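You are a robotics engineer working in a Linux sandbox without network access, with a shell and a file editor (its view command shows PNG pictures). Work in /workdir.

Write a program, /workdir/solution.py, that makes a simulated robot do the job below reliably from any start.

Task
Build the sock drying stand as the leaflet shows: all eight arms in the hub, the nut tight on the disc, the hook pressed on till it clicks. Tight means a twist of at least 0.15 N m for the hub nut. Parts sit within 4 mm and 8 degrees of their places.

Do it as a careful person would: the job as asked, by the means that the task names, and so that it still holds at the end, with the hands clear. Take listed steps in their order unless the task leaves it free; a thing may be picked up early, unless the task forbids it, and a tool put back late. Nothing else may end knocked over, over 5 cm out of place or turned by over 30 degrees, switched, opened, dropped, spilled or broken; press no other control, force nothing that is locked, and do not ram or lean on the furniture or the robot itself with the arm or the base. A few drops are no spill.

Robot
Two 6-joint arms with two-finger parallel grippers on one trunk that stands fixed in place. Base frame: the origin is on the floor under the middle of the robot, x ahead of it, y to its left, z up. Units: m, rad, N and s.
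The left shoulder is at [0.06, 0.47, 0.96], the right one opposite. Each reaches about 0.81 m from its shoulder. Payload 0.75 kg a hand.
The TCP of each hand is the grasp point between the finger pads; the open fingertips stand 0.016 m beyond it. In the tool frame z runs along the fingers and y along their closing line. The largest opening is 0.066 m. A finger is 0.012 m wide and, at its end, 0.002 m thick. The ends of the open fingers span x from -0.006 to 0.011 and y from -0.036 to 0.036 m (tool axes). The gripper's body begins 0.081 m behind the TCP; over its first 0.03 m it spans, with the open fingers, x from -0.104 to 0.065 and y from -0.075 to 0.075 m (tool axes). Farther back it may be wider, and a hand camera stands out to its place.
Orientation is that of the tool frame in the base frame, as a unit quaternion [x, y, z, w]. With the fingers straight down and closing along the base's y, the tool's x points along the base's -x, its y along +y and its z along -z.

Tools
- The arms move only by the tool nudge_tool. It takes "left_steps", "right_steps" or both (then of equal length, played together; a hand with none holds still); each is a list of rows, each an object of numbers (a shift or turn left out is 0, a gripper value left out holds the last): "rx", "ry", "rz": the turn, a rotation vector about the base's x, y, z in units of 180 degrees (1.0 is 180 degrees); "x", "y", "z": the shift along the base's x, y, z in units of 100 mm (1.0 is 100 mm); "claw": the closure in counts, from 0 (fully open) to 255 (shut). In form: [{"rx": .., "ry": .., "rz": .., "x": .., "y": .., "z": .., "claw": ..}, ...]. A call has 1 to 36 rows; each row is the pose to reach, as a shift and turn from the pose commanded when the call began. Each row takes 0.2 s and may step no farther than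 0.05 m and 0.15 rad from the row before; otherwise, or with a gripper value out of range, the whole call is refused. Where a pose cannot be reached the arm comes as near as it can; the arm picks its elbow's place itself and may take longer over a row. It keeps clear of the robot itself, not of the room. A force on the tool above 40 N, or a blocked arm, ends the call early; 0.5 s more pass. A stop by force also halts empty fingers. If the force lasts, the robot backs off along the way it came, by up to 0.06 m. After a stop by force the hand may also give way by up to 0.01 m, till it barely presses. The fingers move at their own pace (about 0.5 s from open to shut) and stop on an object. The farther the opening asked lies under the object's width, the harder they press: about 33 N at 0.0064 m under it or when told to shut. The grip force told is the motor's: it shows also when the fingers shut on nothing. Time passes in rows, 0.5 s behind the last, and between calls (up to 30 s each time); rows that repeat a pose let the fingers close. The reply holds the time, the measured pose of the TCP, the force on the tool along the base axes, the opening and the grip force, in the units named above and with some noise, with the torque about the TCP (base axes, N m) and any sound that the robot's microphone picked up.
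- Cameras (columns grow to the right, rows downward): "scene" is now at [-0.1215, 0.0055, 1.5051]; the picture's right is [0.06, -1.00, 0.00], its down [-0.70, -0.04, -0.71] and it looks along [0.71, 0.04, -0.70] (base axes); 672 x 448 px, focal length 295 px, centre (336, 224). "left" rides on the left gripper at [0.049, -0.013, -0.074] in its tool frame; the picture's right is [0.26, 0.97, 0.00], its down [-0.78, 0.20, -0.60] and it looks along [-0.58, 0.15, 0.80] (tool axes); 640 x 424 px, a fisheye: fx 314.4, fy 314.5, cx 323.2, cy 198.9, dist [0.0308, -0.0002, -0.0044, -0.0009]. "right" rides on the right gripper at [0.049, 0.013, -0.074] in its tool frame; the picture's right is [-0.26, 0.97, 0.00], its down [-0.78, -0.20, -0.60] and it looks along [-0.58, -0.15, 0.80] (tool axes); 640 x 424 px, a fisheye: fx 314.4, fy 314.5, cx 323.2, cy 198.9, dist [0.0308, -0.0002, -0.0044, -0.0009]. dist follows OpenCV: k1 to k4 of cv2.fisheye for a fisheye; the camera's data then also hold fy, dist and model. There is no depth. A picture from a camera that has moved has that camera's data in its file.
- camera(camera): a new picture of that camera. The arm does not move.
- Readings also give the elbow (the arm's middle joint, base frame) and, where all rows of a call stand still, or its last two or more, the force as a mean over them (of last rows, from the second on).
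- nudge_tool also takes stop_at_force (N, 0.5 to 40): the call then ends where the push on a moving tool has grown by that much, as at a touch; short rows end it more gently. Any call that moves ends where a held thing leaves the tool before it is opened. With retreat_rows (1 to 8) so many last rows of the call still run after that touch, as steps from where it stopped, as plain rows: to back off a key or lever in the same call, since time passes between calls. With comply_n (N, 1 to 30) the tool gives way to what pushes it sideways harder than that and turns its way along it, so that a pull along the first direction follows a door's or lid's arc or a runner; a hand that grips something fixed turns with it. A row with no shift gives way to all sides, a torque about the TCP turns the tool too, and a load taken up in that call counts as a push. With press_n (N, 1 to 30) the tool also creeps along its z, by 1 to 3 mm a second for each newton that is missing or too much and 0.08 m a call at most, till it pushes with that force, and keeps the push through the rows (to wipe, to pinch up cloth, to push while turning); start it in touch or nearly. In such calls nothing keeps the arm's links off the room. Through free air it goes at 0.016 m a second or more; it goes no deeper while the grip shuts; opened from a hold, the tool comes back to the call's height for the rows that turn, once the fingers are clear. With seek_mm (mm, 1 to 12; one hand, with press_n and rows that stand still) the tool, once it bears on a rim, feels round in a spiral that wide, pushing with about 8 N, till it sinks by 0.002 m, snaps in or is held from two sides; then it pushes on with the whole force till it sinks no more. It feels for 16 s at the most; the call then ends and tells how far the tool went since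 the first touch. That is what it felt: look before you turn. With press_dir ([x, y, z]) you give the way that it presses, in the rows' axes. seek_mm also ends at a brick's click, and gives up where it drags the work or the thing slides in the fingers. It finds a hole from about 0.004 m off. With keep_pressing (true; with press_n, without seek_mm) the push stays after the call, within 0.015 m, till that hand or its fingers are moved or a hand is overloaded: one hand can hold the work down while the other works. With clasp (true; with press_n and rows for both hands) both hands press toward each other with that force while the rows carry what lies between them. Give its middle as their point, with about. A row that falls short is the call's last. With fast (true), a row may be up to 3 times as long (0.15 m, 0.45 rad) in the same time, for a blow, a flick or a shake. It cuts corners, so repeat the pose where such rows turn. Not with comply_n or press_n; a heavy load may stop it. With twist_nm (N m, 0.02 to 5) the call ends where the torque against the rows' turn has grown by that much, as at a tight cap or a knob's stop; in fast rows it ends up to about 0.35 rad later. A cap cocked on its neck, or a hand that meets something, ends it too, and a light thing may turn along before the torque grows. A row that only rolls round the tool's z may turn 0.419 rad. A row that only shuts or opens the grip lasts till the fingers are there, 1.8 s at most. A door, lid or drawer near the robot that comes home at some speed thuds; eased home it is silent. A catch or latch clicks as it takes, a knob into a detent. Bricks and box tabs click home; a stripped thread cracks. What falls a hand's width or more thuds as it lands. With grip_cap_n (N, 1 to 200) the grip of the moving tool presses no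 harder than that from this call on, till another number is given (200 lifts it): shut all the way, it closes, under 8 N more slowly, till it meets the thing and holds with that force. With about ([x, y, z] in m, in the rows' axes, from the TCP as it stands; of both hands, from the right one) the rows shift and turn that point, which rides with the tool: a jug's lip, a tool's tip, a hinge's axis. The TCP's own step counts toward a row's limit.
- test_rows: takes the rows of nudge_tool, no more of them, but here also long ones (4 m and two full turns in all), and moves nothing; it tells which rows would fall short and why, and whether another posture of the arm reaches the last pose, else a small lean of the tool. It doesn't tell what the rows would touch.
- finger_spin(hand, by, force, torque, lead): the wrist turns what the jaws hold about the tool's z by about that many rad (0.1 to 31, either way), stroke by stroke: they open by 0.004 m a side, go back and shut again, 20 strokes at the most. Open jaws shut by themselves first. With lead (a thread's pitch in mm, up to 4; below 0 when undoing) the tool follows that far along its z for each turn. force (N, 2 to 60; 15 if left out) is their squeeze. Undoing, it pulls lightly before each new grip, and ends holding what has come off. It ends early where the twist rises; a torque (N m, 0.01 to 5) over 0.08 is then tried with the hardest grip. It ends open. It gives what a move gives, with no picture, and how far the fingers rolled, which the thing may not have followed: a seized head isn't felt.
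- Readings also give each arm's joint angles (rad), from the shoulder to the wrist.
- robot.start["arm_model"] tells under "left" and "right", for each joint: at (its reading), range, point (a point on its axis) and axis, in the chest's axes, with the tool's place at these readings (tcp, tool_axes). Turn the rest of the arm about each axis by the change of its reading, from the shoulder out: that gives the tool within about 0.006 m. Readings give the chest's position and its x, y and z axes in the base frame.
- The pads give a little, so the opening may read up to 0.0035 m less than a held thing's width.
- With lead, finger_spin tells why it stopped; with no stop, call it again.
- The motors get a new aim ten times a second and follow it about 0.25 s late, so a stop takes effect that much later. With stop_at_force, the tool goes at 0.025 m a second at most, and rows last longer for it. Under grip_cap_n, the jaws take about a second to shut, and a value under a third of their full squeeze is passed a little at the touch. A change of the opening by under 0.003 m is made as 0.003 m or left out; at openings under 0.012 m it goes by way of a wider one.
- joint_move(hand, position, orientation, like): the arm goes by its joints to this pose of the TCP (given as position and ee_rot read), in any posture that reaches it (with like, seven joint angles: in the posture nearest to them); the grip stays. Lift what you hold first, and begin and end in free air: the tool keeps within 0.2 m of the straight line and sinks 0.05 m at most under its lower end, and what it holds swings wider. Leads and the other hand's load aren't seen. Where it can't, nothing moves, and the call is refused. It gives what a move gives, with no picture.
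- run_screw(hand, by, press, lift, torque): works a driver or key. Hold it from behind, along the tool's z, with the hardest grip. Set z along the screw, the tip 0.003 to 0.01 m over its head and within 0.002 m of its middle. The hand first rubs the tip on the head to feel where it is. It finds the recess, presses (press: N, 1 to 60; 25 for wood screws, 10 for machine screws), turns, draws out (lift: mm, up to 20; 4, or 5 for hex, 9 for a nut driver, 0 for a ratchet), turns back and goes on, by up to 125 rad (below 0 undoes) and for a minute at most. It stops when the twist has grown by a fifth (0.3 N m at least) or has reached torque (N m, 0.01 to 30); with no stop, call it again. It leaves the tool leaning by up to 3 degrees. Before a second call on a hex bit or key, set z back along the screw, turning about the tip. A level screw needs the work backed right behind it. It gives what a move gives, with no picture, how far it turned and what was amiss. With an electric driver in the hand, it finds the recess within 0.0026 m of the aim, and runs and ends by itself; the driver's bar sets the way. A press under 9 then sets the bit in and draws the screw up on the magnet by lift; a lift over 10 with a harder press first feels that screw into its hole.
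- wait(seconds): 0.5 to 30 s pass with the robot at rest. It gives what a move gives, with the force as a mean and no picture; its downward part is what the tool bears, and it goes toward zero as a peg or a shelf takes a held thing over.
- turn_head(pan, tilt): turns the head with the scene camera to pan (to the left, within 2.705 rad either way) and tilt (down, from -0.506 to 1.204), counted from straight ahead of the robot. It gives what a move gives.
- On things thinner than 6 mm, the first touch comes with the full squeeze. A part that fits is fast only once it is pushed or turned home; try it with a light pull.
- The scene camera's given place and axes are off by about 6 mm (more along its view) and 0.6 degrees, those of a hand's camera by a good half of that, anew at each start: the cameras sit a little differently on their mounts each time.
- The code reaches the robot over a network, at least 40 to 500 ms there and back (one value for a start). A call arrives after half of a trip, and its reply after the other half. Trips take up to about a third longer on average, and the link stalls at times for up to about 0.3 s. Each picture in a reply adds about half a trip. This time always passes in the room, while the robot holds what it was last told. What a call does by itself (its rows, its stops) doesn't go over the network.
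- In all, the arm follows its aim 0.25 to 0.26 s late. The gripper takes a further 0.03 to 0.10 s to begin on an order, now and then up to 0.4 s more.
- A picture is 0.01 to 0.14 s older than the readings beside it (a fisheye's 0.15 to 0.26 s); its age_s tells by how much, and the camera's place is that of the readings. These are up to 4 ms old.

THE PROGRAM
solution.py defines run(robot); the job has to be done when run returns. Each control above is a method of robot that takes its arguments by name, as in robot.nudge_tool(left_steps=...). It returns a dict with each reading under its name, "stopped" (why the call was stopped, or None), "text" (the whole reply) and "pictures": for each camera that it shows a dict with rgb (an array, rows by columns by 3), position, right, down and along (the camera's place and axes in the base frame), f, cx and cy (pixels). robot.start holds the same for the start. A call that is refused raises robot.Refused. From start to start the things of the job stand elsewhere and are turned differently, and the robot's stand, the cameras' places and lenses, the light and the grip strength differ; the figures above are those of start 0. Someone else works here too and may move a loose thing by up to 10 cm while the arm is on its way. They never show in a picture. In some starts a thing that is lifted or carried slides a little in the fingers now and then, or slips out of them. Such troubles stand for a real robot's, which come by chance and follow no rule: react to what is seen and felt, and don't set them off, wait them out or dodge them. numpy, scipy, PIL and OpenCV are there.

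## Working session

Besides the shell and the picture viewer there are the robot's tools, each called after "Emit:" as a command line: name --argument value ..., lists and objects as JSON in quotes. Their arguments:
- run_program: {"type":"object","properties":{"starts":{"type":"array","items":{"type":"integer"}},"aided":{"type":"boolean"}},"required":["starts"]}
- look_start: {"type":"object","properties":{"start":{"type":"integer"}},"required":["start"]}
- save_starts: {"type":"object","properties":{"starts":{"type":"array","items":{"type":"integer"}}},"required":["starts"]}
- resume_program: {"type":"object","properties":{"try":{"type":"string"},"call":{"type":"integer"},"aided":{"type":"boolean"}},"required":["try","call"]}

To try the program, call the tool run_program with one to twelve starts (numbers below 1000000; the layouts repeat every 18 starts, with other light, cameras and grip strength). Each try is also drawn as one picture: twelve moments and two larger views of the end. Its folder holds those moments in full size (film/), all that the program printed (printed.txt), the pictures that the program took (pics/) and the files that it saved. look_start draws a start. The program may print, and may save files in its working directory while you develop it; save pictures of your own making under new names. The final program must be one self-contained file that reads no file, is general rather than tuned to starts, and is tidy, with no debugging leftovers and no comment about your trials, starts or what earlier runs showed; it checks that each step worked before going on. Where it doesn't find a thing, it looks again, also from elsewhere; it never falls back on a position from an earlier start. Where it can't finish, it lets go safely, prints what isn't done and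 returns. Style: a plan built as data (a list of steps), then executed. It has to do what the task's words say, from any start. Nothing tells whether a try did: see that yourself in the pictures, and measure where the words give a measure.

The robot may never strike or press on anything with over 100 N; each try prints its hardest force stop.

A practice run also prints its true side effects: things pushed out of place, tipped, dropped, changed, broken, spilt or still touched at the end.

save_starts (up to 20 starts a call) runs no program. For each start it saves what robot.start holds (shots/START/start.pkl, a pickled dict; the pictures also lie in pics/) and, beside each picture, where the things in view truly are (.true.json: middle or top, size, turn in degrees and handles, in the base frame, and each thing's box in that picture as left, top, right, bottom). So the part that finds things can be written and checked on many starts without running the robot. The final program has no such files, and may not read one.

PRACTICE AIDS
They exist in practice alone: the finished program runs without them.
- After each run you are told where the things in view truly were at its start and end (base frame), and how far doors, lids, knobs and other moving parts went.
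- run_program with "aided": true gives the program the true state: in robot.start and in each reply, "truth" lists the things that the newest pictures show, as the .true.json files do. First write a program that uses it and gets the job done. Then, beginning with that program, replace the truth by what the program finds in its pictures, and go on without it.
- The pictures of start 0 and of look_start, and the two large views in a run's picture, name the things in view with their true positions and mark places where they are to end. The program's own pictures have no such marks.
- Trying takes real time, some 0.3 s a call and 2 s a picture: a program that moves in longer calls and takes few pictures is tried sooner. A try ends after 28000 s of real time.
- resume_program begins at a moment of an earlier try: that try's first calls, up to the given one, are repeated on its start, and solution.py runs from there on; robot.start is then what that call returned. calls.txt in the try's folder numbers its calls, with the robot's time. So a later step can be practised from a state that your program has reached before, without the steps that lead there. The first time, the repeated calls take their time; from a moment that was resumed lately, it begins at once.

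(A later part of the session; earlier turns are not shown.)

Emit:
run_program --starts '[110,111,112,113,114,115,116]'

```text
start 110: the program ran to its end; ended at 1182 s after 689 calls; force stops 0; side effects: none; picture: runs/066_start110/film.png
truly, at the start (base frame, m): sock stand foot middle [0.437, -0.096, 0.777], turned 158.0 degrees; square pole middle [0.483, -0.408, 0.83], turned -96.0 degrees; sock stand hub middle [0.562, -0.318, 0.795], turned -78.0 degrees; peg arm middle [0.33, 0.186, 0.791], turned -70.0 degrees; peg arm middle [0.364, 0.198, 0.791], turned -70.0 degrees; peg arm middle [0.398, 0.21, 0.791], turned -70.0 degrees; peg arm middle [0.432, 0.222, 0.791], turned -70.0 degrees; peg arm middle [0.466, 0.234, 0.791], turned -70.0 degrees; peg arm middle [0.5, 0.246, 0.791], turned -70.0 degrees; peg arm middle [0.534, 0.259, 0.791], turned -70.0 degrees; peg arm middle [0.568, 0.271, 0.791], turned -70.0 degrees; locking disc middle [0.558, -0.417, 0.752], turned -85.0 degrees; hub nut middle [0.398, -0.346, 0.769], turned 164.0 degrees; sock stand hook middle [0.244, -0.402, 0.753], turned 21.0 degrees; arm board middle [0.45, 0.224, 0.778], turned -70.0 degrees; hub board middle [0.398, -0.354, 0.761], turned -96.0 degrees
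truly, at the end (base frame, m): sock stand foot middle [0.305, 0.004, 0.777], turned 147.0 degrees; square pole middle [0.305, 0.004, 0.838], turned -122.0 degrees; sock stand hub middle [0.305, 0.004, 0.923], turned -32.0 degrees; peg arm middle [0.225, -0.012, 0.919], turned -169.0 degrees; peg arm middle [0.288, 0.084, 0.919], turned 102.0 degrees; peg arm middle [0.32, -0.076, 0.919], turned -80.0 degrees; peg arm middle [0.385, 0.021, 0.919], turned 12.0 degrees; peg arm middle [0.26, -0.063, 0.919], turned -124.0 degrees; peg arm middle [0.237, 0.048, 0.919], turned 147.0 degrees; peg arm middle [0.35, 0.072, 0.919], turned 56.0 degrees; peg arm middle [0.372, -0.042, 0.919], turned -35.0 degrees; locking disc middle [0.305, 0.004, 0.956], turned -3.0 degrees; hub nut middle [0.305, 0.004, 0.975], turned -43.0 degrees; sock stand hook middle [0.305, 0.004, 1.011], turned -141.0 degrees; hub board middle [0.398, -0.354, 0.761], turned -96.0 degrees
The nut is on the disc, with a twist of about 0.42 N m.
The stand is built.

start 111: the program ran to its end; ended at 1129 s after 709 calls; force stops 0; side effects: none; picture: runs/066_start111/film.png
truly, at the start (base frame, m): sock stand foot middle [0.413, 0.037, 0.766], turned -129.0 degrees; square pole middle [0.583, -0.352, 0.818], turned -96.0 degrees; sock stand hub middle [0.541, -0.244, 0.792], turned -114.0 degrees; peg arm middle [0.313, 0.339, 0.779], turned -100.0 degrees; peg arm middle [0.348, 0.333, 0.779], turned -100.0 degrees; peg arm middle [0.384, 0.327, 0.779], turned -100.0 degrees; peg arm middle [0.419, 0.321, 0.779], turned -100.0 degrees; peg arm middle [0.455, 0.315, 0.779], turned -100.0 degrees; peg arm middle [0.49, 0.309, 0.779], turned -100.0 degrees; peg arm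 middle [0.526, 0.303, 0.779], turned -100.0 degrees; peg arm middle [0.561, 0.297, 0.779], turned -100.0 degrees; locking disc middle [0.318, -0.307, 0.74], turned 67.0 degrees; hub nut middle [0.487, -0.322, 0.758], turned 17.0 degrees; sock stand hook middle [0.353, -0.395, 0.742], turned -130.0 degrees; arm board middle [0.436, 0.314, 0.766], turned -100.0 degrees
truly, at the end (base frame, m): sock stand foot middle [0.342, 0.035, 0.766], turned -134.0 degrees; square pole middle [0.342, 0.035, 0.826], turned -134.0 degrees; sock stand hub middle [0.342, 0.035, 0.912], turned -44.0 degrees; peg arm middle [0.284, 0.092, 0.907], turned 135.0 degrees; peg arm middle [0.4, 0.092, 0.907], turned 45.0 degrees; peg arm middle [0.283, -0.021, 0.907], turned -137.0 degrees; peg arm middle [0.398, -0.024, 0.907], turned -47.0 degrees; peg arm middle [0.34, -0.046, 0.907], turned -92.0 degrees; peg arm middle [0.261, 0.035, 0.907], turned 180.0 degrees; peg arm middle [0.423, 0.036, 0.908], turned 0.0 degrees; peg arm middle [0.342, 0.117, 0.907], turned 90.0 degrees; locking disc middle [0.343, 0.036, 0.944], turned -45.0 degrees; hub nut middle [0.342, 0.035, 0.964], turned -52.0 degrees; sock stand hook middle [0.342, 0.036, 0.999], turned 113.0 degrees
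Trouble with 'arm 3 into the hub': stopped in row 7 (left hand): the held thing left the tool; the commanded pose is now the measured one.
The arm has slipped.
Trouble with 'arm 8 into the hub': the arm is not where it was.
Trouble with 'nut tight on the disc': the nut is not tight on the disc.
The nut is on the disc, with a twist of about 0.41 N m.
The stand is built.

start 112: the program ran to its end; ended at 1064 s after 676 calls; force stops 0; side effects: none; picture: runs/066_start112/film.png
truly, at the start (base frame, m): sock stand foot middle [0.482, 0.059, 0.767], turned 99.0 degrees; square pole middle [0.539, -0.311, 0.819], turned -91.0 degrees; sock stand hub middle [0.276, -0.286, 0.785], turned -176.0 degrees; peg arm middle [0.402, 0.432, 0.78], turned -108.0 degrees; peg arm middle [0.437, 0.42, 0.78], turned -108.0 degrees; peg arm middle [0.471, 0.409, 0.78], turned -108.0 degrees; peg arm middle [0.505, 0.398, 0.78], turned -108.0 degrees; peg arm middle [0.539, 0.387, 0.78], turned -108.0 degrees; peg arm middle [0.574, 0.376, 0.78], turned -108.0 degrees; peg arm middle [0.608, 0.365, 0.78], turned -108.0 degrees; peg arm middle [0.642, 0.354, 0.78], turned -108.0 degrees; locking disc middle [0.469, -0.198, 0.749], turned 119.0 degrees; hub nut middle [0.447, -0.323, 0.759], turned -35.0 degrees; sock stand hook middle [0.4, -0.221, 0.751], turned -65.0 degrees; arm board middle [0.521, 0.389, 0.767], turned -108.0 degrees; hub board middle [0.45, -0.264, 0.75], turned -91.0 degrees
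truly, at the end (base frame, m): sock stand foot middle [0.35, 0.047, 0.767], turned 104.0 degrees; square pole middle [0.35, 0.047, 0.827], turned -76.0 degrees; sock stand hub middle [0.35, 0.047, 0.913], turned 14.0 degrees; peg arm middle [0.419, 0.003, 0.908], turned -33.0 degrees; peg arm middle [0.367, -0.032, 0.908], turned -78.0 degrees; peg arm middle [0.43, 0.065, 0.908], turned 12.0 degrees; peg arm middle [0.271, 0.03, 0.908], turned -168.0 degrees; peg arm middle [0.307, -0.022, 0.908], turned -122.0 degrees; peg arm middle [0.282, 0.091, 0.908], turned 147.0 degrees; peg arm middle [0.394, 0.115, 0.908], turned 56.0 degrees; peg arm middle [0.333, 0.127, 0.908], turned 102.0 degrees; locking disc middle [0.351, 0.047, 0.945], turned 100.0 degrees; hub nut middle [0.35, 0.047, 0.964], turned -114.0 degrees; sock stand hook middle [0.35, 0.047, 1.0], turned -171.0 degrees
The nut is on the disc, with a twist of about 0.40 N m.
The stand is built.

start 113: the program ran to its end; ended at 1140 s after 679 calls; force stops 0; side effects: none; picture: runs/066_start113/film.png
truly, at the start (base frame, m): sock stand foot middle [0.409, 0.17, 0.785], turned 23.0 degrees; square pole middle [0.453, -0.13, 0.837], turned -70.0 degrees; sock stand hub middle [0.538, -0.067, 0.803], turned 47.0 degrees; peg arm middle [0.233, 0.452, 0.798], turned -82.0 degrees; peg arm middle [0.269, 0.457, 0.798], turned -82.0 degrees; peg arm middle [0.304, 0.462, 0.798], turned -82.0 degrees; peg arm middle [0.34, 0.468, 0.798], turned -82.0 degrees; peg arm middle [0.375, 0.473, 0.798], turned -82.0 degrees; peg arm middle [0.411, 0.478, 0.798], turned -82.0 degrees; peg arm middle [0.447, 0.483, 0.798], turned -82.0 degrees; peg arm middle [0.482, 0.489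, 0.798], turned -82.0 degrees; locking disc middle [0.359, -0.121, 0.767], turned -139.0 degrees; hub nut middle [0.25, -0.243, 0.77], turned 100.0 degrees; sock stand hook middle [0.286, -0.167, 0.769], turned 71.0 degrees; arm board middle [0.358, 0.466, 0.785], turned -82.0 degrees; hub board middle [0.353, -0.118, 0.768], turned -70.0 degrees
truly, at the end (base frame, m): sock stand foot middle [0.409, 0.17, 0.785], turned 23.0 degrees; square pole middle [0.409, 0.17, 0.845], turned 23.0 degrees; sock stand hub middle [0.409, 0.169, 0.931], turned 113.0 degrees; peg arm middle [0.38, 0.245, 0.926], turned 111.0 degrees; peg arm middle [0.334, 0.139, 0.926], turned -158.0 degrees; peg arm middle [0.441, 0.244, 0.926], turned 66.0 degrees; peg arm middle [0.484, 0.137, 0.926], turned -24.0 degrees; peg arm middle [0.377, 0.095, 0.926], turned -114.0 degrees; peg arm middle [0.335, 0.202, 0.926], turned 156.0 degrees; peg arm middle [0.439, 0.094, 0.926], turned -69.0 degrees; peg arm middle [0.485, 0.199, 0.926], turned 21.0 degrees; locking disc middle [0.41, 0.169, 0.963], turned 169.0 degrees; hub nut middle [0.41, 0.169, 0.983], turned 120.0 degrees; sock stand hook middle [0.409, 0.17, 1.018], turned 141.0 degrees; arm board middle [0.355, 0.465, 0.785], turned -81.0 degrees
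The nut is on the disc, with a twist of about 0.41 N m.
The stand is built.

start 114: the program ran to its end; ended at 1241 s after 773 calls; force stops 0; side effects: none; picture: runs/066_start114/film.png
truly, at the start (base frame, m): sock stand foot middle [0.571, -0.045, 0.782], turned -134.0 degrees; square pole middle [0.638, -0.422, 0.834], turned -77.0 degrees; sock stand hub middle [0.615, -0.351, 0.808], turned -104.0 degrees; peg arm middle [0.417, 0.183, 0.795], turned -80.0 degrees; peg arm middle [0.452, 0.189, 0.795], turned -80.0 degrees; peg arm middle [0.488, 0.195, 0.795], turned -80.0 degrees; peg arm middle [0.523, 0.202, 0.795], turned -80.0 degrees; peg arm middle [0.559, 0.208, 0.795], turned -80.0 degrees; peg arm middle [0.594, 0.214, 0.795], turned -80.0 degrees; peg arm middle [0.629, 0.221, 0.795], turned -80.0 degrees; peg arm middle [0.665, 0.227, 0.795], turned -80.0 degrees; locking disc middle [0.468, -0.353, 0.764], turned 155.0 degrees; hub nut middle [0.369, -0.394, 0.766], turned -21.0 degrees; sock stand hook middle [0.54, -0.337, 0.766], turned 108.0 degrees; arm board middle [0.542, 0.201, 0.782], turned -80.0 degrees; hub board middle [0.54, -0.399, 0.765], turned -77.0 degrees
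truly, at the end (base frame, m): sock stand foot middle [0.381, -0.01, 0.782], turned -124.0 degrees; square pole middle [0.381, -0.01, 0.842], turned -34.0 degrees; sock stand hub middle [0.381, -0.01, 0.928], turned -34.0 degrees; peg arm middle [0.301, -0.024, 0.923], turned -170.0 degrees; peg arm middle [0.428, 0.057, 0.923], turned 55.0 degrees; peg arm middle [0.367, 0.07, 0.923], turned 99.0 degrees; peg arm middle [0.314, 0.035, 0.924], turned 146.0 degrees; peg arm middle [0.395, -0.09, 0.923], turned -81.0 degrees; peg arm middle [0.448, -0.057, 0.924], turned -35.0 degrees; peg arm middle [0.461, 0.004, 0.923], turned 10.0 degrees; peg arm middle [0.335, -0.076, 0.923], turned -125.0 degrees; locking disc middle [0.382, -0.01, 0.96], turned 14.0 degrees; hub nut middle [0.381, -0.01, 0.98], turned -122.0 degrees; sock stand hook middle [0.381, -0.009, 1.015], turned 84.0 degrees
Trouble with 'arm 5 into the hub': the arm does not find its way in.
Trouble with 'arm 6 into the hub': stopped in row 10 (left hand): the held thing left the tool; the commanded pose is now the measured one.
The arm has slipped.
The nut is on the disc, with a twist of about 0.48 N m.
The stand is built.

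start 115: the program ran to its end; ended at 1091 s after 725 calls; force stops 0; side effects: none; picture: runs/066_start115/film.png
truly, at the start (base frame, m): sock stand foot middle [0.359, 0.138, 0.767], turned -25.0 degrees; square pole middle [0.54, -0.213, 0.819], turned -85.0 degrees; sock stand hub middle [0.546, -0.106, 0.793], turned -34.0 degrees; peg arm middle [0.236, 0.462, 0.78], turned -108.0 degrees; peg arm middle [0.27, 0.45, 0.78], turned -108.0 degrees; peg arm middle [0.304, 0.439, 0.78], turned -108.0 degrees; peg arm middle [0.338, 0.428, 0.78], turned -108.0 degrees; peg arm middle [0.372, 0.416, 0.78], turned -108.0 degrees; peg arm middle [0.406, 0.405, 0.78], turned -108.0 degrees; peg arm middle [0.441, 0.394, 0.78], turned -108.0 degrees; peg arm middle [0.475, 0.382, 0.78], turned -108.0 degrees; locking disc middle [0.432, -0.243, 0.749], turned -21.0 degrees; hub nut middle [0.248, -0.184, 0.751], turned -63.0 degrees; sock stand hook middle [0.34, -0.23, 0.751], turned -135.0 degrees; arm board middle [0.354, 0.418, 0.767], turned -108.0 degrees; hub board middle [0.446, -0.176, 0.75], turned -85.0 degrees
truly, at the end (base frame, m): sock stand foot middle [0.333, 0.105, 0.767], turned -31.0 degrees; square pole middle [0.333, 0.104, 0.827], turned -121.0 degrees; sock stand hub middle [0.333, 0.104, 0.913], turned 60.0 degrees; peg arm middle [0.314, 0.184, 0.908], turned 103.0 degrees; peg arm middle [0.412, 0.124, 0.908], turned 14.0 degrees; peg arm middle [0.254, 0.085, 0.908], turned -166.0 degrees; peg arm middle [0.351, 0.025, 0.908], turned -77.0 degrees; peg arm middle [0.402, 0.061, 0.908], turned -32.0 degrees; peg arm middle [0.29, 0.035, 0.908], turned -122.0 degrees; peg arm middle [0.263, 0.147,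 0.908], turned 148.0 degrees; peg arm middle [0.375, 0.174, 0.908], turned 59.0 degrees; locking disc middle [0.333, 0.105, 0.945], turned -117.0 degrees; hub nut middle [0.333, 0.104, 0.964], turned 126.0 degrees; sock stand hook middle [0.332, 0.104, 1.0], turned -169.0 degrees; arm board middle [0.35, 0.418, 0.767], turned -108.0 degrees
Trouble with 'arm 2 into the hub': the arm does not find its way in.
Trouble with 'arm 5 into the hub': the arm does not find its way in.
The nut is on the disc, with a twist of about 0.40 N m.
The stand is built.

start 116: the program ran to its end; ended at 1277 s after 675 calls; force stops 0; side effects: none; picture: runs/066_start116/film.png
truly, at the start (base frame, m): sock stand foot middle [0.477, -0.001, 0.779], turned 12.0 degrees; square pole middle [0.594, -0.331, 0.832], turned -91.0 degrees; sock stand hub middle [0.606, -0.226, 0.805], turned -43.0 degrees; peg arm middle [0.376, 0.337, 0.793], turned -89.0 degrees; peg arm middle [0.412, 0.337, 0.793], turned -89.0 degrees; peg arm middle [0.448, 0.338, 0.793], turned -89.0 degrees; peg arm middle [0.484, 0.338, 0.793], turned -89.0 degrees; peg arm middle [0.52, 0.339, 0.793], turned -89.0 degrees; peg arm middle [0.556, 0.339, 0.793], turned -89.0 degrees; peg arm middle [0.592, 0.34, 0.793], turned -89.0 degrees; peg arm middle [0.628, 0.34, 0.793], turned -89.0 degrees; locking disc middle [0.358, -0.246, 0.758], turned 30.0 degrees; hub nut middle [0.536, -0.297, 0.771], turned 83.0 degrees; sock stand hook middle [0.48, -0.265, 0.763], turned -47.0 degrees; hub board middle [0.505, -0.285, 0.763], turned -91.0 degrees; arm board middle [0.502, 0.334, 0.78], turned -89.0 degrees
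truly, at the end (base frame, m): sock stand foot middle [0.392, 0.057, 0.779], turned 9.0 degrees; square pole middle [0.392, 0.057, 0.84], turned -81.0 degrees; sock stand hub middle [0.392, 0.057, 0.925], turned -81.0 degrees; peg arm middle [0.384, 0.138, 0.921], turned 95.0 degrees; peg arm middle [0.312, 0.048, 0.921], turned -175.0 degrees; peg arm middle [0.402, -0.024, 0.921], turned -83.0 degrees; peg arm middle [0.473, 0.068, 0.921], turned 8.0 degrees; peg arm middle [0.342, -0.007, 0.921], turned -129.0 degrees; peg arm middle [0.329, 0.108, 0.921], turned 140.0 degrees; peg arm middle [0.442, 0.121, 0.921], turned 51.0 degrees; peg arm middle [0.456, 0.006, 0.921], turned -39.0 degrees; locking disc middle [0.392, 0.057, 0.958], turned -84.0 degrees; hub nut middle [0.392, 0.057, 0.977], turned -19.0 degrees; sock stand hook middle [0.392, 0.057, 1.013], turned -177.0 degrees
The nut is on the disc, with a twist of about 0.35 N m.
The stand is built.
```

```bash
cd /workdir; md5sum solution.py
```

```text
8957c72d60f6fd6a592e6c393e8d9640  solution.py
```

Emit:
run_program --starts '[117,118,119,120,121,122,123]'

```text
start 117: the program ran to its end; ended at 1239 s after 724 calls; force stops 0; side effects: none; picture: runs/067_start117/film.png
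truly, at the start (base frame, m): sock stand foot middle [0.465, 0.025, 0.779], turned 145.0 degrees; square pole middle [0.606, -0.349, 0.831], turned -85.0 degrees; sock stand hub middle [0.484, -0.259, 0.805], turned -107.0 degrees; peg arm middle [0.303, 0.291, 0.792], turned -86.0 degrees; peg arm middle [0.339, 0.294, 0.792], turned -86.0 degrees; peg arm middle [0.375, 0.296, 0.792], turned -86.0 degrees; peg arm middle [0.41, 0.299, 0.792], turned -86.0 degrees; peg arm middle [0.446, 0.301, 0.792], turned -86.0 degrees; peg arm middle [0.482, 0.304, 0.792], turned -86.0 degrees; peg arm middle [0.518, 0.307, 0.792], turned -86.0 degrees; peg arm middle [0.554, 0.309, 0.792], turned -86.0 degrees; locking disc middle [0.355, -0.366, 0.753], turned 121.0 degrees; hub nut middle [0.654, -0.327, 0.764], turned -80.0 degrees; sock stand hook middle [0.587, -0.256, 0.763], turned -24.0 degrees; arm board middle [0.429, 0.296, 0.779], turned -86.0 degrees; hub board middle [0.512, -0.312, 0.762], turned -85.0 degrees
truly, at the end (base frame, m): sock stand foot middle [0.365, 0.056, 0.779], turned 141.0 degrees; square pole middle [0.365, 0.056, 0.839], turned -129.0 degrees; sock stand hub middle [0.365, 0.056, 0.925], turned -39.0 degrees; peg arm middle [0.417, 0.119, 0.92], turned 50.0 degrees; peg arm middle [0.303, 0.109, 0.92], turned 140.0 degrees; peg arm middle [0.426, 0.003, 0.92], turned -41.0 degrees; peg arm middle [0.312, -0.005, 0.92], turned -131.0 degrees; peg arm middle [0.37, -0.025, 0.92], turned -86.0 degrees; peg arm middle [0.284, 0.049, 0.92], turned -175.0 degrees; peg arm middle [0.446, 0.062, 0.92], turned 3.0 degrees; peg arm middle [0.358, 0.137, 0.92], turned 94.0 degrees; locking disc middle [0.365, 0.056, 0.957], turned 18.0 degrees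; hub nut middle [0.365, 0.056, 0.976], turned -92.0 degrees; sock stand hook middle [0.364, 0.056, 1.012], turned -162.0 degrees
Trouble with 'place the foot': the foot is not where it was.
Trouble with 'arm 8 into the hub': the arm is not where it was.
The nut is on the disc, with a twist of about 0.46 N m.
The stand is built.

start 118: the program ran to its end; ended at 1101 s after 679 calls; force stops 0; side effects: none; picture: runs/067_start118/film.png
truly, at the start (base frame, m): sock stand foot middle [0.476, 0.064, 0.769], turned -173.0 degrees; square pole middle [0.538, -0.276, 0.821], turned -79.0 degrees; sock stand hub middle [0.354, -0.228, 0.795], turned 24.0 degrees; peg arm middle [0.299, 0.333, 0.782], turned -95.0 degrees; peg arm middle [0.335, 0.329, 0.782], turned -95.0 degrees; peg arm middle [0.371, 0.326, 0.782], turned -95.0 degrees; peg arm middle [0.406, 0.323, 0.782], turned -95.0 degrees; peg arm middle [0.442, 0.32, 0.782], turned -95.0 degrees; peg arm middle [0.478, 0.317, 0.782], turned -95.0 degrees; peg arm middle [0.514, 0.314, 0.782], turned -95.0 degrees; peg arm middle [0.55, 0.311, 0.782], turned -95.0 degrees; locking disc middle [0.447, -0.25, 0.751], turned -31.0 degrees; hub nut middle [0.339, -0.379, 0.753], turned 87.0 degrees; sock stand hook middle [0.598, -0.249, 0.745], turned -94.0 degrees; arm board middle [0.424, 0.317, 0.769], turned -95.0 degrees; hub board middle [0.442, -0.249, 0.752], turned -79.0 degrees
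truly, at the end (base frame, m): sock stand foot middle [0.333, 0.035, 0.769], turned -179.0 degrees; square pole middle [0.333, 0.035, 0.829], turned -179.0 degrees; sock stand hub middle [0.333, 0.035, 0.915], turned -89.0 degrees; peg arm middle [0.275, 0.092, 0.91], turned 135.0 degrees; peg arm middle [0.333, 0.116, 0.91], turned 89.0 degrees; peg arm middle [0.251, 0.034, 0.91], turned 180.0 degrees; peg arm middle [0.332, -0.047, 0.91], turned -91.0 degrees; peg arm middle [0.414, 0.035, 0.91], turned 0.0 degrees; peg arm middle [0.275, -0.023, 0.91], turned -135.0 degrees; peg arm middle [0.391, -0.023, 0.91], turned -45.0 degrees; peg arm middle [0.391, 0.092, 0.91], turned 44.0 degrees; locking disc middle [0.333, 0.034, 0.947], turned -110.0 degrees; hub nut middle [0.333, 0.035, 0.967], turned -16.0 degrees; sock stand hook middle [0.332, 0.034, 1.002], turned -155.0 degrees; arm board middle [0.418, 0.318, 0.769], turned -94.0 degrees
Trouble with 'place the foot': the foot is not where it was.
The nut is on the disc, with a twist of about 0.44 N m.
The stand is built.

start 119: the program ran to its end; ended at 1055 s after 664 calls; force stops 0; side effects: none; picture: runs/067_start119/film.png
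truly, at the start (base frame, m): sock stand foot middle [0.486, 0.055, 0.77], turned 100.0 degrees; square pole middle [0.511, -0.359, 0.822], turned -88.0 degrees; sock stand hub middle [0.3, -0.486, 0.769], turned 165.0 degrees; peg arm middle [0.323, 0.284, 0.783], turned -81.0 degrees; peg arm middle [0.359, 0.289, 0.783], turned -81.0 degrees; peg arm middle [0.394, 0.295, 0.783], turned -81.0 degrees; peg arm middle [0.43, 0.301, 0.783], turned -81.0 degrees; peg arm middle [0.465, 0.307, 0.783], turned -81.0 degrees; peg arm middle [0.501, 0.313, 0.783], turned -81.0 degrees; peg arm middle [0.536, 0.319, 0.783], turned -81.0 degrees; peg arm middle [0.572, 0.324, 0.783], turned -81.0 degrees; locking disc middle [0.413, -0.279, 0.752], turned 35.0 degrees; hub nut middle [0.595, -0.289, 0.754], turned -44.0 degrees; sock stand hook middle [0.294, -0.29, 0.754], turned 3.0 degrees; arm board middle [0.448, 0.3, 0.77], turned -81.0 degrees; hub board middle [0.419, -0.317, 0.753], turned -88.0 degrees
truly, at the end (base frame, m): sock stand foot middle [0.352, 0.043, 0.77], turned 104.0 degrees; square pole middle [0.352, 0.043, 0.83], turned -76.0 degrees; sock stand hub middle [0.352, 0.043, 0.916], turned -76.0 degrees; peg arm middle [0.273, 0.024, 0.911], turned -167.0 degrees; peg arm middle [0.334, 0.122, 0.912], turned 103.0 degrees; peg arm middle [0.371, -0.036, 0.911], turned -77.0 degrees; peg arm middle [0.432, 0.062, 0.911], turned 13.0 degrees; peg arm middle [0.309, -0.026, 0.911], turned -123.0 degrees; peg arm middle [0.283, 0.086, 0.911], turned 148.0 degrees; peg arm middle [0.422, 0.0, 0.911], turned -32.0 degrees; peg arm middle [0.396, 0.112, 0.911], turned 57.0 degrees; locking disc middle [0.352, 0.043, 0.948], turned -60.0 degrees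; hub nut middle [0.352, 0.043, 0.968], turned -54.0 degrees; sock stand hook middle [0.352, 0.043, 1.003], turned -168.0 degrees
The nut is on the disc, with a twist of about 0.43 N m.
The stand is built.

start 120: the program ran to its end; ended at 1326 s after 700 calls; force stops 0; side effects: none; picture: runs/067_start120/film.png
truly, at the start (base frame, m): sock stand foot middle [0.366, 0.004, 0.768], turned 27.0 degrees; square pole middle [0.517, -0.328, 0.821], turned -81.0 degrees; sock stand hub middle [0.438, -0.251, 0.794], turned 55.0 degrees; peg arm middle [0.258, 0.255, 0.782], turned -91.0 degrees; peg arm middle [0.293, 0.255, 0.782], turned -91.0 degrees; peg arm middle [0.329, 0.254, 0.782], turned -91.0 degrees; peg arm middle [0.365, 0.254, 0.782], turned -91.0 degrees; peg arm middle [0.401, 0.253, 0.782], turned -91.0 degrees; peg arm middle [0.437, 0.253, 0.782], turned -91.0 degrees; peg arm middle [0.473, 0.252, 0.782], turned -91.0 degrees; peg arm middle [0.509, 0.252, 0.782], turned -91.0 degrees; locking disc middle [0.545, -0.213, 0.748], turned 27.0 degrees; hub nut middle [0.29, -0.344, 0.753], turned 141.0 degrees; sock stand hook middle [0.296, -0.419, 0.744], turned 20.0 degrees; arm board middle [0.383, 0.249, 0.769], turned -91.0 degrees; hub board middle [0.421, -0.299, 0.752], turned -81.0 degrees
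truly, at the end (base frame, m): sock stand foot middle [0.293, 0.023, 0.768], turned 31.0 degrees; square pole middle [0.294, 0.022, 0.829], turned -148.0 degrees; sock stand hub middle [0.294, 0.022, 0.914], turned -58.0 degrees; peg arm middle [0.252, 0.092, 0.91], turned 120.0 degrees; peg arm middle [0.223, -0.019, 0.91], turned -150.0 degrees; peg arm middle [0.364, 0.063, 0.91], turned 29.0 degrees; peg arm middle [0.333, -0.049, 0.909], turned -61.0 degrees; peg arm middle [0.272, -0.056, 0.91], turned -106.0 degrees; peg arm middle [0.215, 0.043, 0.91], turned 165.0 degrees; peg arm middle [0.372, 0.0, 0.91], turned -17.0 degrees; peg arm middle [0.315, 0.101, 0.91], turned 74.0 degrees; locking disc middle [0.294, 0.022, 0.946], turned 86.0 degrees; hub nut middle [0.294, 0.022, 0.966], turned -67.0 degrees; sock stand hook middle [0.293, 0.022, 1.001], turned -158.0 degrees
Trouble with 'place the foot': the foot is not where it was.
Trouble with 'arm 3 into the hub': the left arm cannot reach there.
The nut is on the disc, with a twist of about 0.32 N m.
The stand is built.

start 121: the program ran to its end; ended at 1127 s after 710 calls; force stops 0; side effects: none; picture: runs/067_start121/film.png
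truly, at the start (base frame, m): sock stand foot middle [0.452, -0.077, 0.769], turned -137.0 degrees; square pole middle [0.563, -0.436, 0.821], turned -104.0 degrees; sock stand hub middle [0.305, -0.457, 0.787], turned -108.0 degrees; peg arm middle [0.331, 0.2, 0.782], turned -92.0 degrees; peg arm middle [0.367, 0.199, 0.782], turned -92.0 degrees; peg arm middle [0.403, 0.198, 0.782], turned -92.0 degrees; peg arm middle [0.439, 0.197, 0.782], turned -92.0 degrees; peg arm middle [0.475, 0.196, 0.782], turned -92.0 degrees; peg arm middle [0.511, 0.195, 0.782], turned -92.0 degrees; peg arm middle [0.547, 0.194, 0.782], turned -92.0 degrees; peg arm middle [0.583, 0.193, 0.782], turned -92.0 degrees; locking disc middle [0.369, -0.334, 0.751], turned 87.0 degrees; hub nut middle [0.497, -0.32, 0.761], turned -170.0 degrees; sock stand hook middle [0.394, -0.424, 0.752], turned -60.0 degrees; arm board middle [0.457, 0.192, 0.769], turned -92.0 degrees; hub board middle [0.486, -0.371, 0.752], turned -104.0 degrees
truly, at the end (base frame, m): sock stand foot middle [0.344, 0.023, 0.769], turned -129.0 degrees; square pole middle [0.344, 0.023, 0.829], turned -39.0 degrees; sock stand hub middle [0.344, 0.023, 0.915], turned 141.0 degrees; peg arm middle [0.335, 0.104, 0.91], turned 96.0 degrees; peg arm middle [0.263, 0.015, 0.91], turned -175.0 degrees; peg arm middle [0.348, -0.059, 0.91], turned -88.0 degrees; peg arm middle [0.425, 0.028, 0.91], turned 3.0 degrees; peg arm middle [0.281, 0.074, 0.91], turned 141.0 degrees; peg arm middle [0.396, 0.085, 0.91], turned 50.0 degrees; peg arm middle [0.291, -0.039, 0.91], turned -131.0 degrees; peg arm middle [0.404, -0.032, 0.91], turned -43.0 degrees; locking disc middle [0.344, 0.023, 0.947], turned -61.0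 degrees; hub nut middle [0.344, 0.023, 0.966], turned 113.0 degrees; sock stand hook middle [0.343, 0.022, 1.002], turned -160.0 degrees
Trouble with 'arm 4 into the hub': the arm does not find its way in.
The nut is on the disc, with a twist of about 0.30 N m.
The stand is built.

start 122: the program ran to its end; ended at 1211 s after 764 calls; force stops 0; side effects: none; picture: runs/067_start122/film.png
truly, at the start (base frame, m): sock stand foot middle [0.494, 0.005, 0.772], turned 47.0 degrees; square pole middle [0.544, -0.379, 0.824], turned -97.0 degrees; sock stand hub middle [0.305, -0.254, 0.79], turned -10.0 degrees; peg arm middle [0.393, 0.269, 0.785], turned -98.0 degrees; peg arm middle [0.429, 0.264, 0.785], turned -98.0 degrees; peg arm middle [0.465, 0.259, 0.785], turned -98.0 degrees; peg arm middle [0.5, 0.254, 0.785], turned -98.0 degrees; peg arm middle [0.536, 0.248, 0.785], turned -98.0 degrees; peg arm middle [0.571, 0.243, 0.785], turned -98.0 degrees; peg arm middle [0.607, 0.238, 0.785], turned -98.0 degrees; peg arm middle [0.643, 0.233, 0.785], turned -98.0 degrees; locking disc middle [0.491, -0.263, 0.754], turned 36.0 degrees; hub nut middle [0.614, -0.335, 0.756], turned 73.0 degrees; sock stand hook middle [0.56, -0.27, 0.756], turned -3.0 degrees; arm board middle [0.517, 0.247, 0.772], turned -98.0 degrees
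truly, at the end (base frame, m): sock stand foot middle [0.37, 0.033, 0.772], turned 60.0 degrees; square pole middle [0.37, 0.033, 0.832], turned -120.0 degrees; sock stand hub middle [0.37, 0.033, 0.918], turned -120.0 degrees; peg arm middle [0.291, 0.013, 0.913], turned -166.0 degrees; peg arm middle [0.351, 0.112, 0.913], turned 103.0 degrees; peg arm middle [0.388, -0.047, 0.913], turned -78.0 degrees; peg arm middle [0.3, 0.075, 0.913], turned 149.0 degrees; peg arm middle [0.415, 0.101, 0.913], turned 56.0 degrees; peg arm middle [0.45, 0.049, 0.913], turned 10.0 degrees; peg arm middle [0.328, -0.037, 0.913], turned -121.0 degrees; peg arm middle [0.439, -0.011, 0.913], turned -33.0 degrees; locking disc middle [0.371, 0.033, 0.95], turned 167.0 degrees; hub nut middle [0.37, 0.033, 0.97], turned 95.0 degrees; sock stand hook middle [0.371, 0.033, 1.005], turned 19.0 degrees
Trouble with 'arm 1 into the hub': stopped in row 7 (left hand): the held thing left the tool; the commanded pose is now the measured one.
The arm has slipped.
Trouble with 'arm 4 into the hub': the arm does not find its way in.
The nut is on the disc, with a twist of about 0.31 N m.
Trouble with 'hook pressed on till it clicks': stopped in row 4 (right hand): the held thing left the tool; the commanded pose is now the measured one.
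The hook has slipped.
The stand is built.

start 123: the program ran to its end; ended at 1116 s after 730 calls; force stops 0; side effects: none; picture: runs/067_start123/film.png
truly, at the start (base frame, m): sock stand foot middle [0.441, -0.108, 0.774], turned 55.0 degrees; square pole middle [0.473, -0.376, 0.826], turned -99.0 degrees; sock stand hub middle [0.277, -0.349, 0.8], turned 31.0 degrees; peg arm middle [0.34, 0.206, 0.787], turned -98.0 degrees; peg arm middle [0.376, 0.201, 0.787], turned -98.0 degrees; peg arm middle [0.411, 0.196, 0.787], turned -98.0 degrees; peg arm middle [0.447, 0.191, 0.787], turned -98.0 degrees; peg arm middle [0.483, 0.186, 0.787], turned -98.0 degrees; peg arm middle [0.518, 0.181, 0.787], turned -98.0 degrees; peg arm middle [0.554, 0.176, 0.787], turned -98.0 degrees; peg arm middle [0.59, 0.171, 0.787], turned -98.0 degrees; locking disc middle [0.375, -0.33, 0.756], turned 156.0 degrees; hub nut middle [0.552, -0.406, 0.758], turned 88.0 degrees; sock stand hook middle [0.462, -0.414, 0.755], turned 37.0 degrees; hub board middle [0.391, -0.318, 0.757], turned -99.0 degrees; arm board middle [0.464, 0.185, 0.774], turned -98.0 degrees
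truly, at the end (base frame, m): sock stand foot middle [0.326, 0.018, 0.774], turned 62.0 degrees; square pole middle [0.326, 0.018, 0.834], turned -117.0 degrees; sock stand hub middle [0.326, 0.018, 0.92], turned -27.0 degrees; peg arm middle [0.302, 0.096, 0.915], turned 107.0 degrees; peg arm middle [0.248, -0.004, 0.915], turned -164.0 degrees; peg arm middle [0.348, -0.06, 0.915], turned -74.0 degrees; peg arm middle [0.254, 0.057, 0.915], turned 151.0 degrees; peg arm middle [0.365, 0.09, 0.915], turned 61.0 degrees; peg arm middle [0.404, 0.042, 0.915], turned 16.0 degrees; peg arm middle [0.286, -0.053, 0.915], turned -119.0 degrees; peg arm middle [0.398, -0.02, 0.915], turned -29.0 degrees; locking disc middle [0.326, 0.019, 0.952], turned 34.0 degrees; hub nut middle [0.326, 0.018, 0.971], turned 138.0 degrees; sock stand hook middle [0.325, 0.018, 1.007], turned -153.0 degrees
Trouble with 'arm 1 into the hub': stopped in row 8 (left hand): the held thing left the tool; the commanded pose is now the measured one.
The arm has slipped.
Trouble with 'disc onto the hub': the disc does not find its way in.
The nut is on the disc, with a twist of about 0.34 N m.
The stand is built.
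```

```bash
cd /workdir && md5sum solution.py dev/final_v6.py && wc -l solution.py && grep -nE "open\(|pickle|imwrite|np\.save|truth" solution.py | head
```

```text
8957c72d60f6fd6a592e6c393e8d9640  solution.py
8957c72d60f6fd6a592e6c393e8d9640  dev/final_v6.py
2469 solution.py
```

Emit:
run_program --starts '[124,125,126,127]'

```text
start 124: the program ran to its end; ended at 1197 s after 677 calls; force stops 0; side effects: none; picture: runs/068_start124/film.png
truly, at the start (base frame, m): sock stand foot middle [0.542, 0.059, 0.779], turned -78.0 degrees; square pole middle [0.661, -0.255, 0.832], turned -73.0 degrees; sock stand hub middle [0.55, -0.268, 0.805], turned 144.0 degrees; peg arm middle [0.351, 0.361, 0.793], turned -99.0 degrees; peg arm middle [0.387, 0.355, 0.793], turned -99.0 degrees; peg arm middle [0.422, 0.349, 0.793], turned -99.0 degrees; peg arm middle [0.458, 0.343, 0.793], turned -99.0 degrees; peg arm middle [0.493, 0.337, 0.793], turned -99.0 degrees; peg arm middle [0.529, 0.331, 0.793], turned -99.0 degrees; peg arm middle [0.565, 0.326, 0.793], turned -99.0 degrees; peg arm middle [0.6, 0.32, 0.793], turned -99.0 degrees; locking disc middle [0.683, -0.182, 0.76], turned 23.0 degrees; hub nut middle [0.385, -0.338, 0.763], turned 164.0 degrees; sock stand hook middle [0.608, -0.215, 0.763], turned -127.0 degrees; arm board middle [0.475, 0.336, 0.78], turned -99.0 degrees; hub board middle [0.562, -0.238, 0.763], turned -73.0 degrees
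truly, at the end (base frame, m): sock stand foot middle [0.384, 0.063, 0.779], turned -83.0 degrees; sock stand hub middle [0.384, 0.063, 0.925], turned 97.0 degrees; peg arm middle [0.321, 0.115, 0.921], turned 140.0 degrees; peg arm middle [0.376, 0.144, 0.921], turned 95.0 degrees; peg arm middle [0.303, 0.054, 0.921], turned -174.0 degrees; peg arm middle [0.391, -0.018, 0.921], turned -85.0 degrees; peg arm middle [0.465, 0.072, 0.921], turned 6.0 degrees; peg arm middle [0.332, 0.0, 0.921], turned -130.0 degrees; peg arm middle [0.447, 0.011, 0.921], turned -40.0 degrees; peg arm middle [0.436, 0.126, 0.921], turned 50.0 degrees; locking disc middle [0.384, 0.062, 0.958], turned 31.0 degrees; hub nut middle [0.384, 0.063, 0.977], turned 49.0 degrees; sock stand hook middle [0.384, 0.063, 1.013], turned -167.0 degrees; arm board middle [0.47, 0.338, 0.78], turned -99.0 degrees
The nut is on the disc, with a twist of about 0.44 N m.
The stand is built.

start 125: the program ran to its end; ended at 1111 s after 659 calls; force stops 0; side effects: none; picture: runs/068_start125/film.png
truly, at the start (base frame, m): sock stand foot middle [0.448, 0.078, 0.772], turned -37.0 degrees; square pole middle [0.506, -0.307, 0.824], turned -86.0 degrees; sock stand hub middle [0.448, -0.194, 0.798], turned -51.0 degrees; peg arm middle [0.282, 0.406, 0.785], turned -94.0 degrees; peg arm middle [0.318, 0.403, 0.785], turned -94.0 degrees; peg arm middle [0.354, 0.4, 0.785], turned -94.0 degrees; peg arm middle [0.39, 0.398, 0.785], turned -94.0 degrees; peg arm middle [0.425, 0.395, 0.785], turned -94.0 degrees; peg arm middle [0.461, 0.393, 0.785], turned -94.0 degrees; peg arm middle [0.497, 0.39, 0.785], turned -94.0 degrees; peg arm middle [0.533, 0.388,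 0.785], turned -94.0 degrees; locking disc middle [0.293, -0.324, 0.754], turned 159.0 degrees; hub nut middle [0.249, -0.19, 0.756], turned -161.0 degrees; sock stand hook middle [0.398, -0.283, 0.756], turned 127.0 degrees; arm board middle [0.407, 0.392, 0.772], turned -94.0 degrees; hub board middle [0.413, -0.269, 0.755], turned -86.0 degrees
truly, at the end (base frame, m): sock stand foot middle [0.368, 0.059, 0.772], turned -44.0 degrees; square pole middle [0.368, 0.059, 0.832], turned -133.0 degrees; sock stand hub middle [0.368, 0.059, 0.918], turned 48.0 degrees; peg arm middle [0.449, 0.062, 0.913], turned 1.0 degrees; peg arm middle [0.308, 0.115, 0.913], turned 137.0 degrees; peg arm middle [0.423, 0.119, 0.913], turned 47.0 degrees; peg arm middle [0.427, 0.004, 0.913], turned -43.0 degrees; peg arm middle [0.311, 0.001, 0.913], turned -135.0 degrees; peg arm middle [0.368, -0.022, 0.913], turned -90.0 degrees; peg arm middle [0.286, 0.057, 0.913], turned -179.0 degrees; peg arm middle [0.365, 0.141, 0.913], turned 92.0 degrees; locking disc middle [0.368, 0.059, 0.95], turned -54.0 degrees; hub nut middle [0.368, 0.059, 0.969], turned 50.0 degrees; sock stand hook middle [0.367, 0.059, 1.005], turned -166.0 degrees; arm board middle [0.401, 0.394, 0.772], turned -93.0 degrees
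The nut is on the disc, with a twist of about 0.34 N m.
The stand is built.

start 126: the program ran to its end; ended at 1494 s after 785 calls; force stops 0; side effects: none; picture: runs/068_start126/film.png
truly, at the start (base frame, m): sock stand foot middle [0.56, 0.008, 0.77], turned 132.0 degrees; square pole middle [0.604, -0.385, 0.823], turned -95.0 degrees; sock stand hub middle [0.504, -0.329, 0.796], turned 64.0 degrees; peg arm middle [0.436, 0.252, 0.784], turned -82.0 degrees; peg arm middle [0.471, 0.257, 0.784], turned -82.0 degrees; peg arm middle [0.507, 0.262, 0.784], turned -82.0 degrees; peg arm middle [0.542, 0.267, 0.784], turned -82.0 degrees; peg arm middle [0.578, 0.273, 0.784], turned -82.0 degrees; peg arm middle [0.614, 0.278, 0.784], turned -82.0 degrees; peg arm middle [0.649, 0.283, 0.784], turned -82.0 degrees; peg arm middle [0.685, 0.288, 0.784], turned -82.0 degrees; locking disc middle [0.667, -0.381, 0.745], turned 37.0 degrees; hub nut middle [0.426, -0.396, 0.762], turned 64.0 degrees; sock stand hook middle [0.344, -0.323, 0.746], turned -111.0 degrees; arm board middle [0.561, 0.266, 0.771], turned -82.0 degrees
truly, at the end (base frame, m): sock stand foot middle [0.398, 0.067, 0.77], turned 139.0 degrees; square pole middle [0.397, 0.067, 0.831], turned -41.0 degrees; sock stand hub middle [0.398, 0.067, 0.916], turned 139.0 degrees; peg arm middle [0.316, 0.064, 0.912], turned -178.0 degrees; peg arm middle [0.394, 0.149, 0.912], turned 92.0 degrees; peg arm middle [0.4, -0.014, 0.912], turned -89.0 degrees; peg arm middle [0.338, 0.122, 0.912], turned 137.0 degrees; peg arm middle [0.453, 0.127, 0.912], turned 46.0 degrees; peg arm middle [0.479, 0.07, 0.912], turned 1.0 degrees; peg arm middle [0.342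, 0.008, 0.912], turned -133.0 degrees; peg arm middle [0.457, 0.012, 0.912], turned -44.0 degrees; locking disc middle [0.398, 0.068, 0.949], turned 80.0 degrees; hub nut middle [0.398, 0.067, 0.968], turned -18.0 degrees; sock stand hook middle [0.397, 0.068, 1.004], turned 119.0 degrees
Trouble with 'arm 2 into the hub': stopped in row 10 (left hand): the held thing left the tool; the commanded pose is now the measured one.
The arm has slipped.
Trouble with 'arm 7 into the hub': the arm does not find its way in.
Trouble with 'arm 8 into the hub': the hub is not where it was.
The nut is on the disc, with a twist of about 0.45 N m.
The stand is built.

start 127: the program ran to its end; ended at 1276 s after 727 calls; force stops 0; side effects: none; picture: runs/068_start127/film.png
truly, at the start (base frame, m): sock stand foot middle [0.583, 0.127, 0.777], turned -110.0 degrees; square pole middle [0.671, -0.217, 0.829], turned -88.0 degrees; sock stand hub middle [0.659, -0.149, 0.803], turned -77.0 degrees; peg arm middle [0.412, 0.355, 0.79], turned -81.0 degrees; peg arm middle [0.448, 0.361, 0.79], turned -81.0 degrees; peg arm middle [0.483, 0.366, 0.79], turned -81.0 degrees; peg arm middle [0.519, 0.372, 0.79], turned -81.0 degrees; peg arm middle [0.554, 0.377, 0.79], turned -81.0 degrees; peg arm middle [0.59, 0.383, 0.79], turned -81.0 degrees; peg arm middle [0.625, 0.388, 0.79], turned -81.0 degrees; peg arm middle [0.661, 0.394, 0.79], turned -81.0 degrees; locking disc middle [0.414, -0.146, 0.751], turned -138.0 degrees; hub nut middle [0.561, -0.116, 0.769], turned -168.0 degrees; sock stand hook middle [0.488, -0.256, 0.758], turned 30.0 degrees; arm board middle [0.537, 0.37, 0.777], turned -81.0 degrees; hub board middle [0.579, -0.175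, 0.76], turned -88.0 degrees
truly, at the end (base frame, m): sock stand foot middle [0.45, 0.106, 0.777], turned -111.0 degrees; square pole middle [0.45, 0.106, 0.837], turned -20.0 degrees; sock stand hub middle [0.45, 0.105, 0.923], turned -110.0 degrees; peg arm middle [0.376, 0.073, 0.918], turned -157.0 degrees; peg arm middle [0.418, 0.18, 0.918], turned 113.0 degrees; peg arm middle [0.482, 0.031, 0.918], turned -67.0 degrees; peg arm middle [0.525, 0.138, 0.918], turned 23.0 degrees; peg arm middle [0.375, 0.136, 0.918], turned 158.0 degrees; peg arm middle [0.481, 0.181, 0.918], turned 68.0 degrees; peg arm middle [0.42, 0.03, 0.918], turned -113.0 degrees; peg arm middle [0.526, 0.075, 0.918], turned -22.0 degrees; locking disc middle [0.451, 0.105, 0.955], turned -84.0 degrees; hub nut middle [0.45, 0.105, 0.974], turned 137.0 degrees; sock stand hook middle [0.45, 0.105, 1.01], turned -174.0 degrees
Trouble with 'hub onto the pole': the hub does not find its way in.
The nut is on the disc, with a twist of about 0.52 N m.
The stand is built.
```

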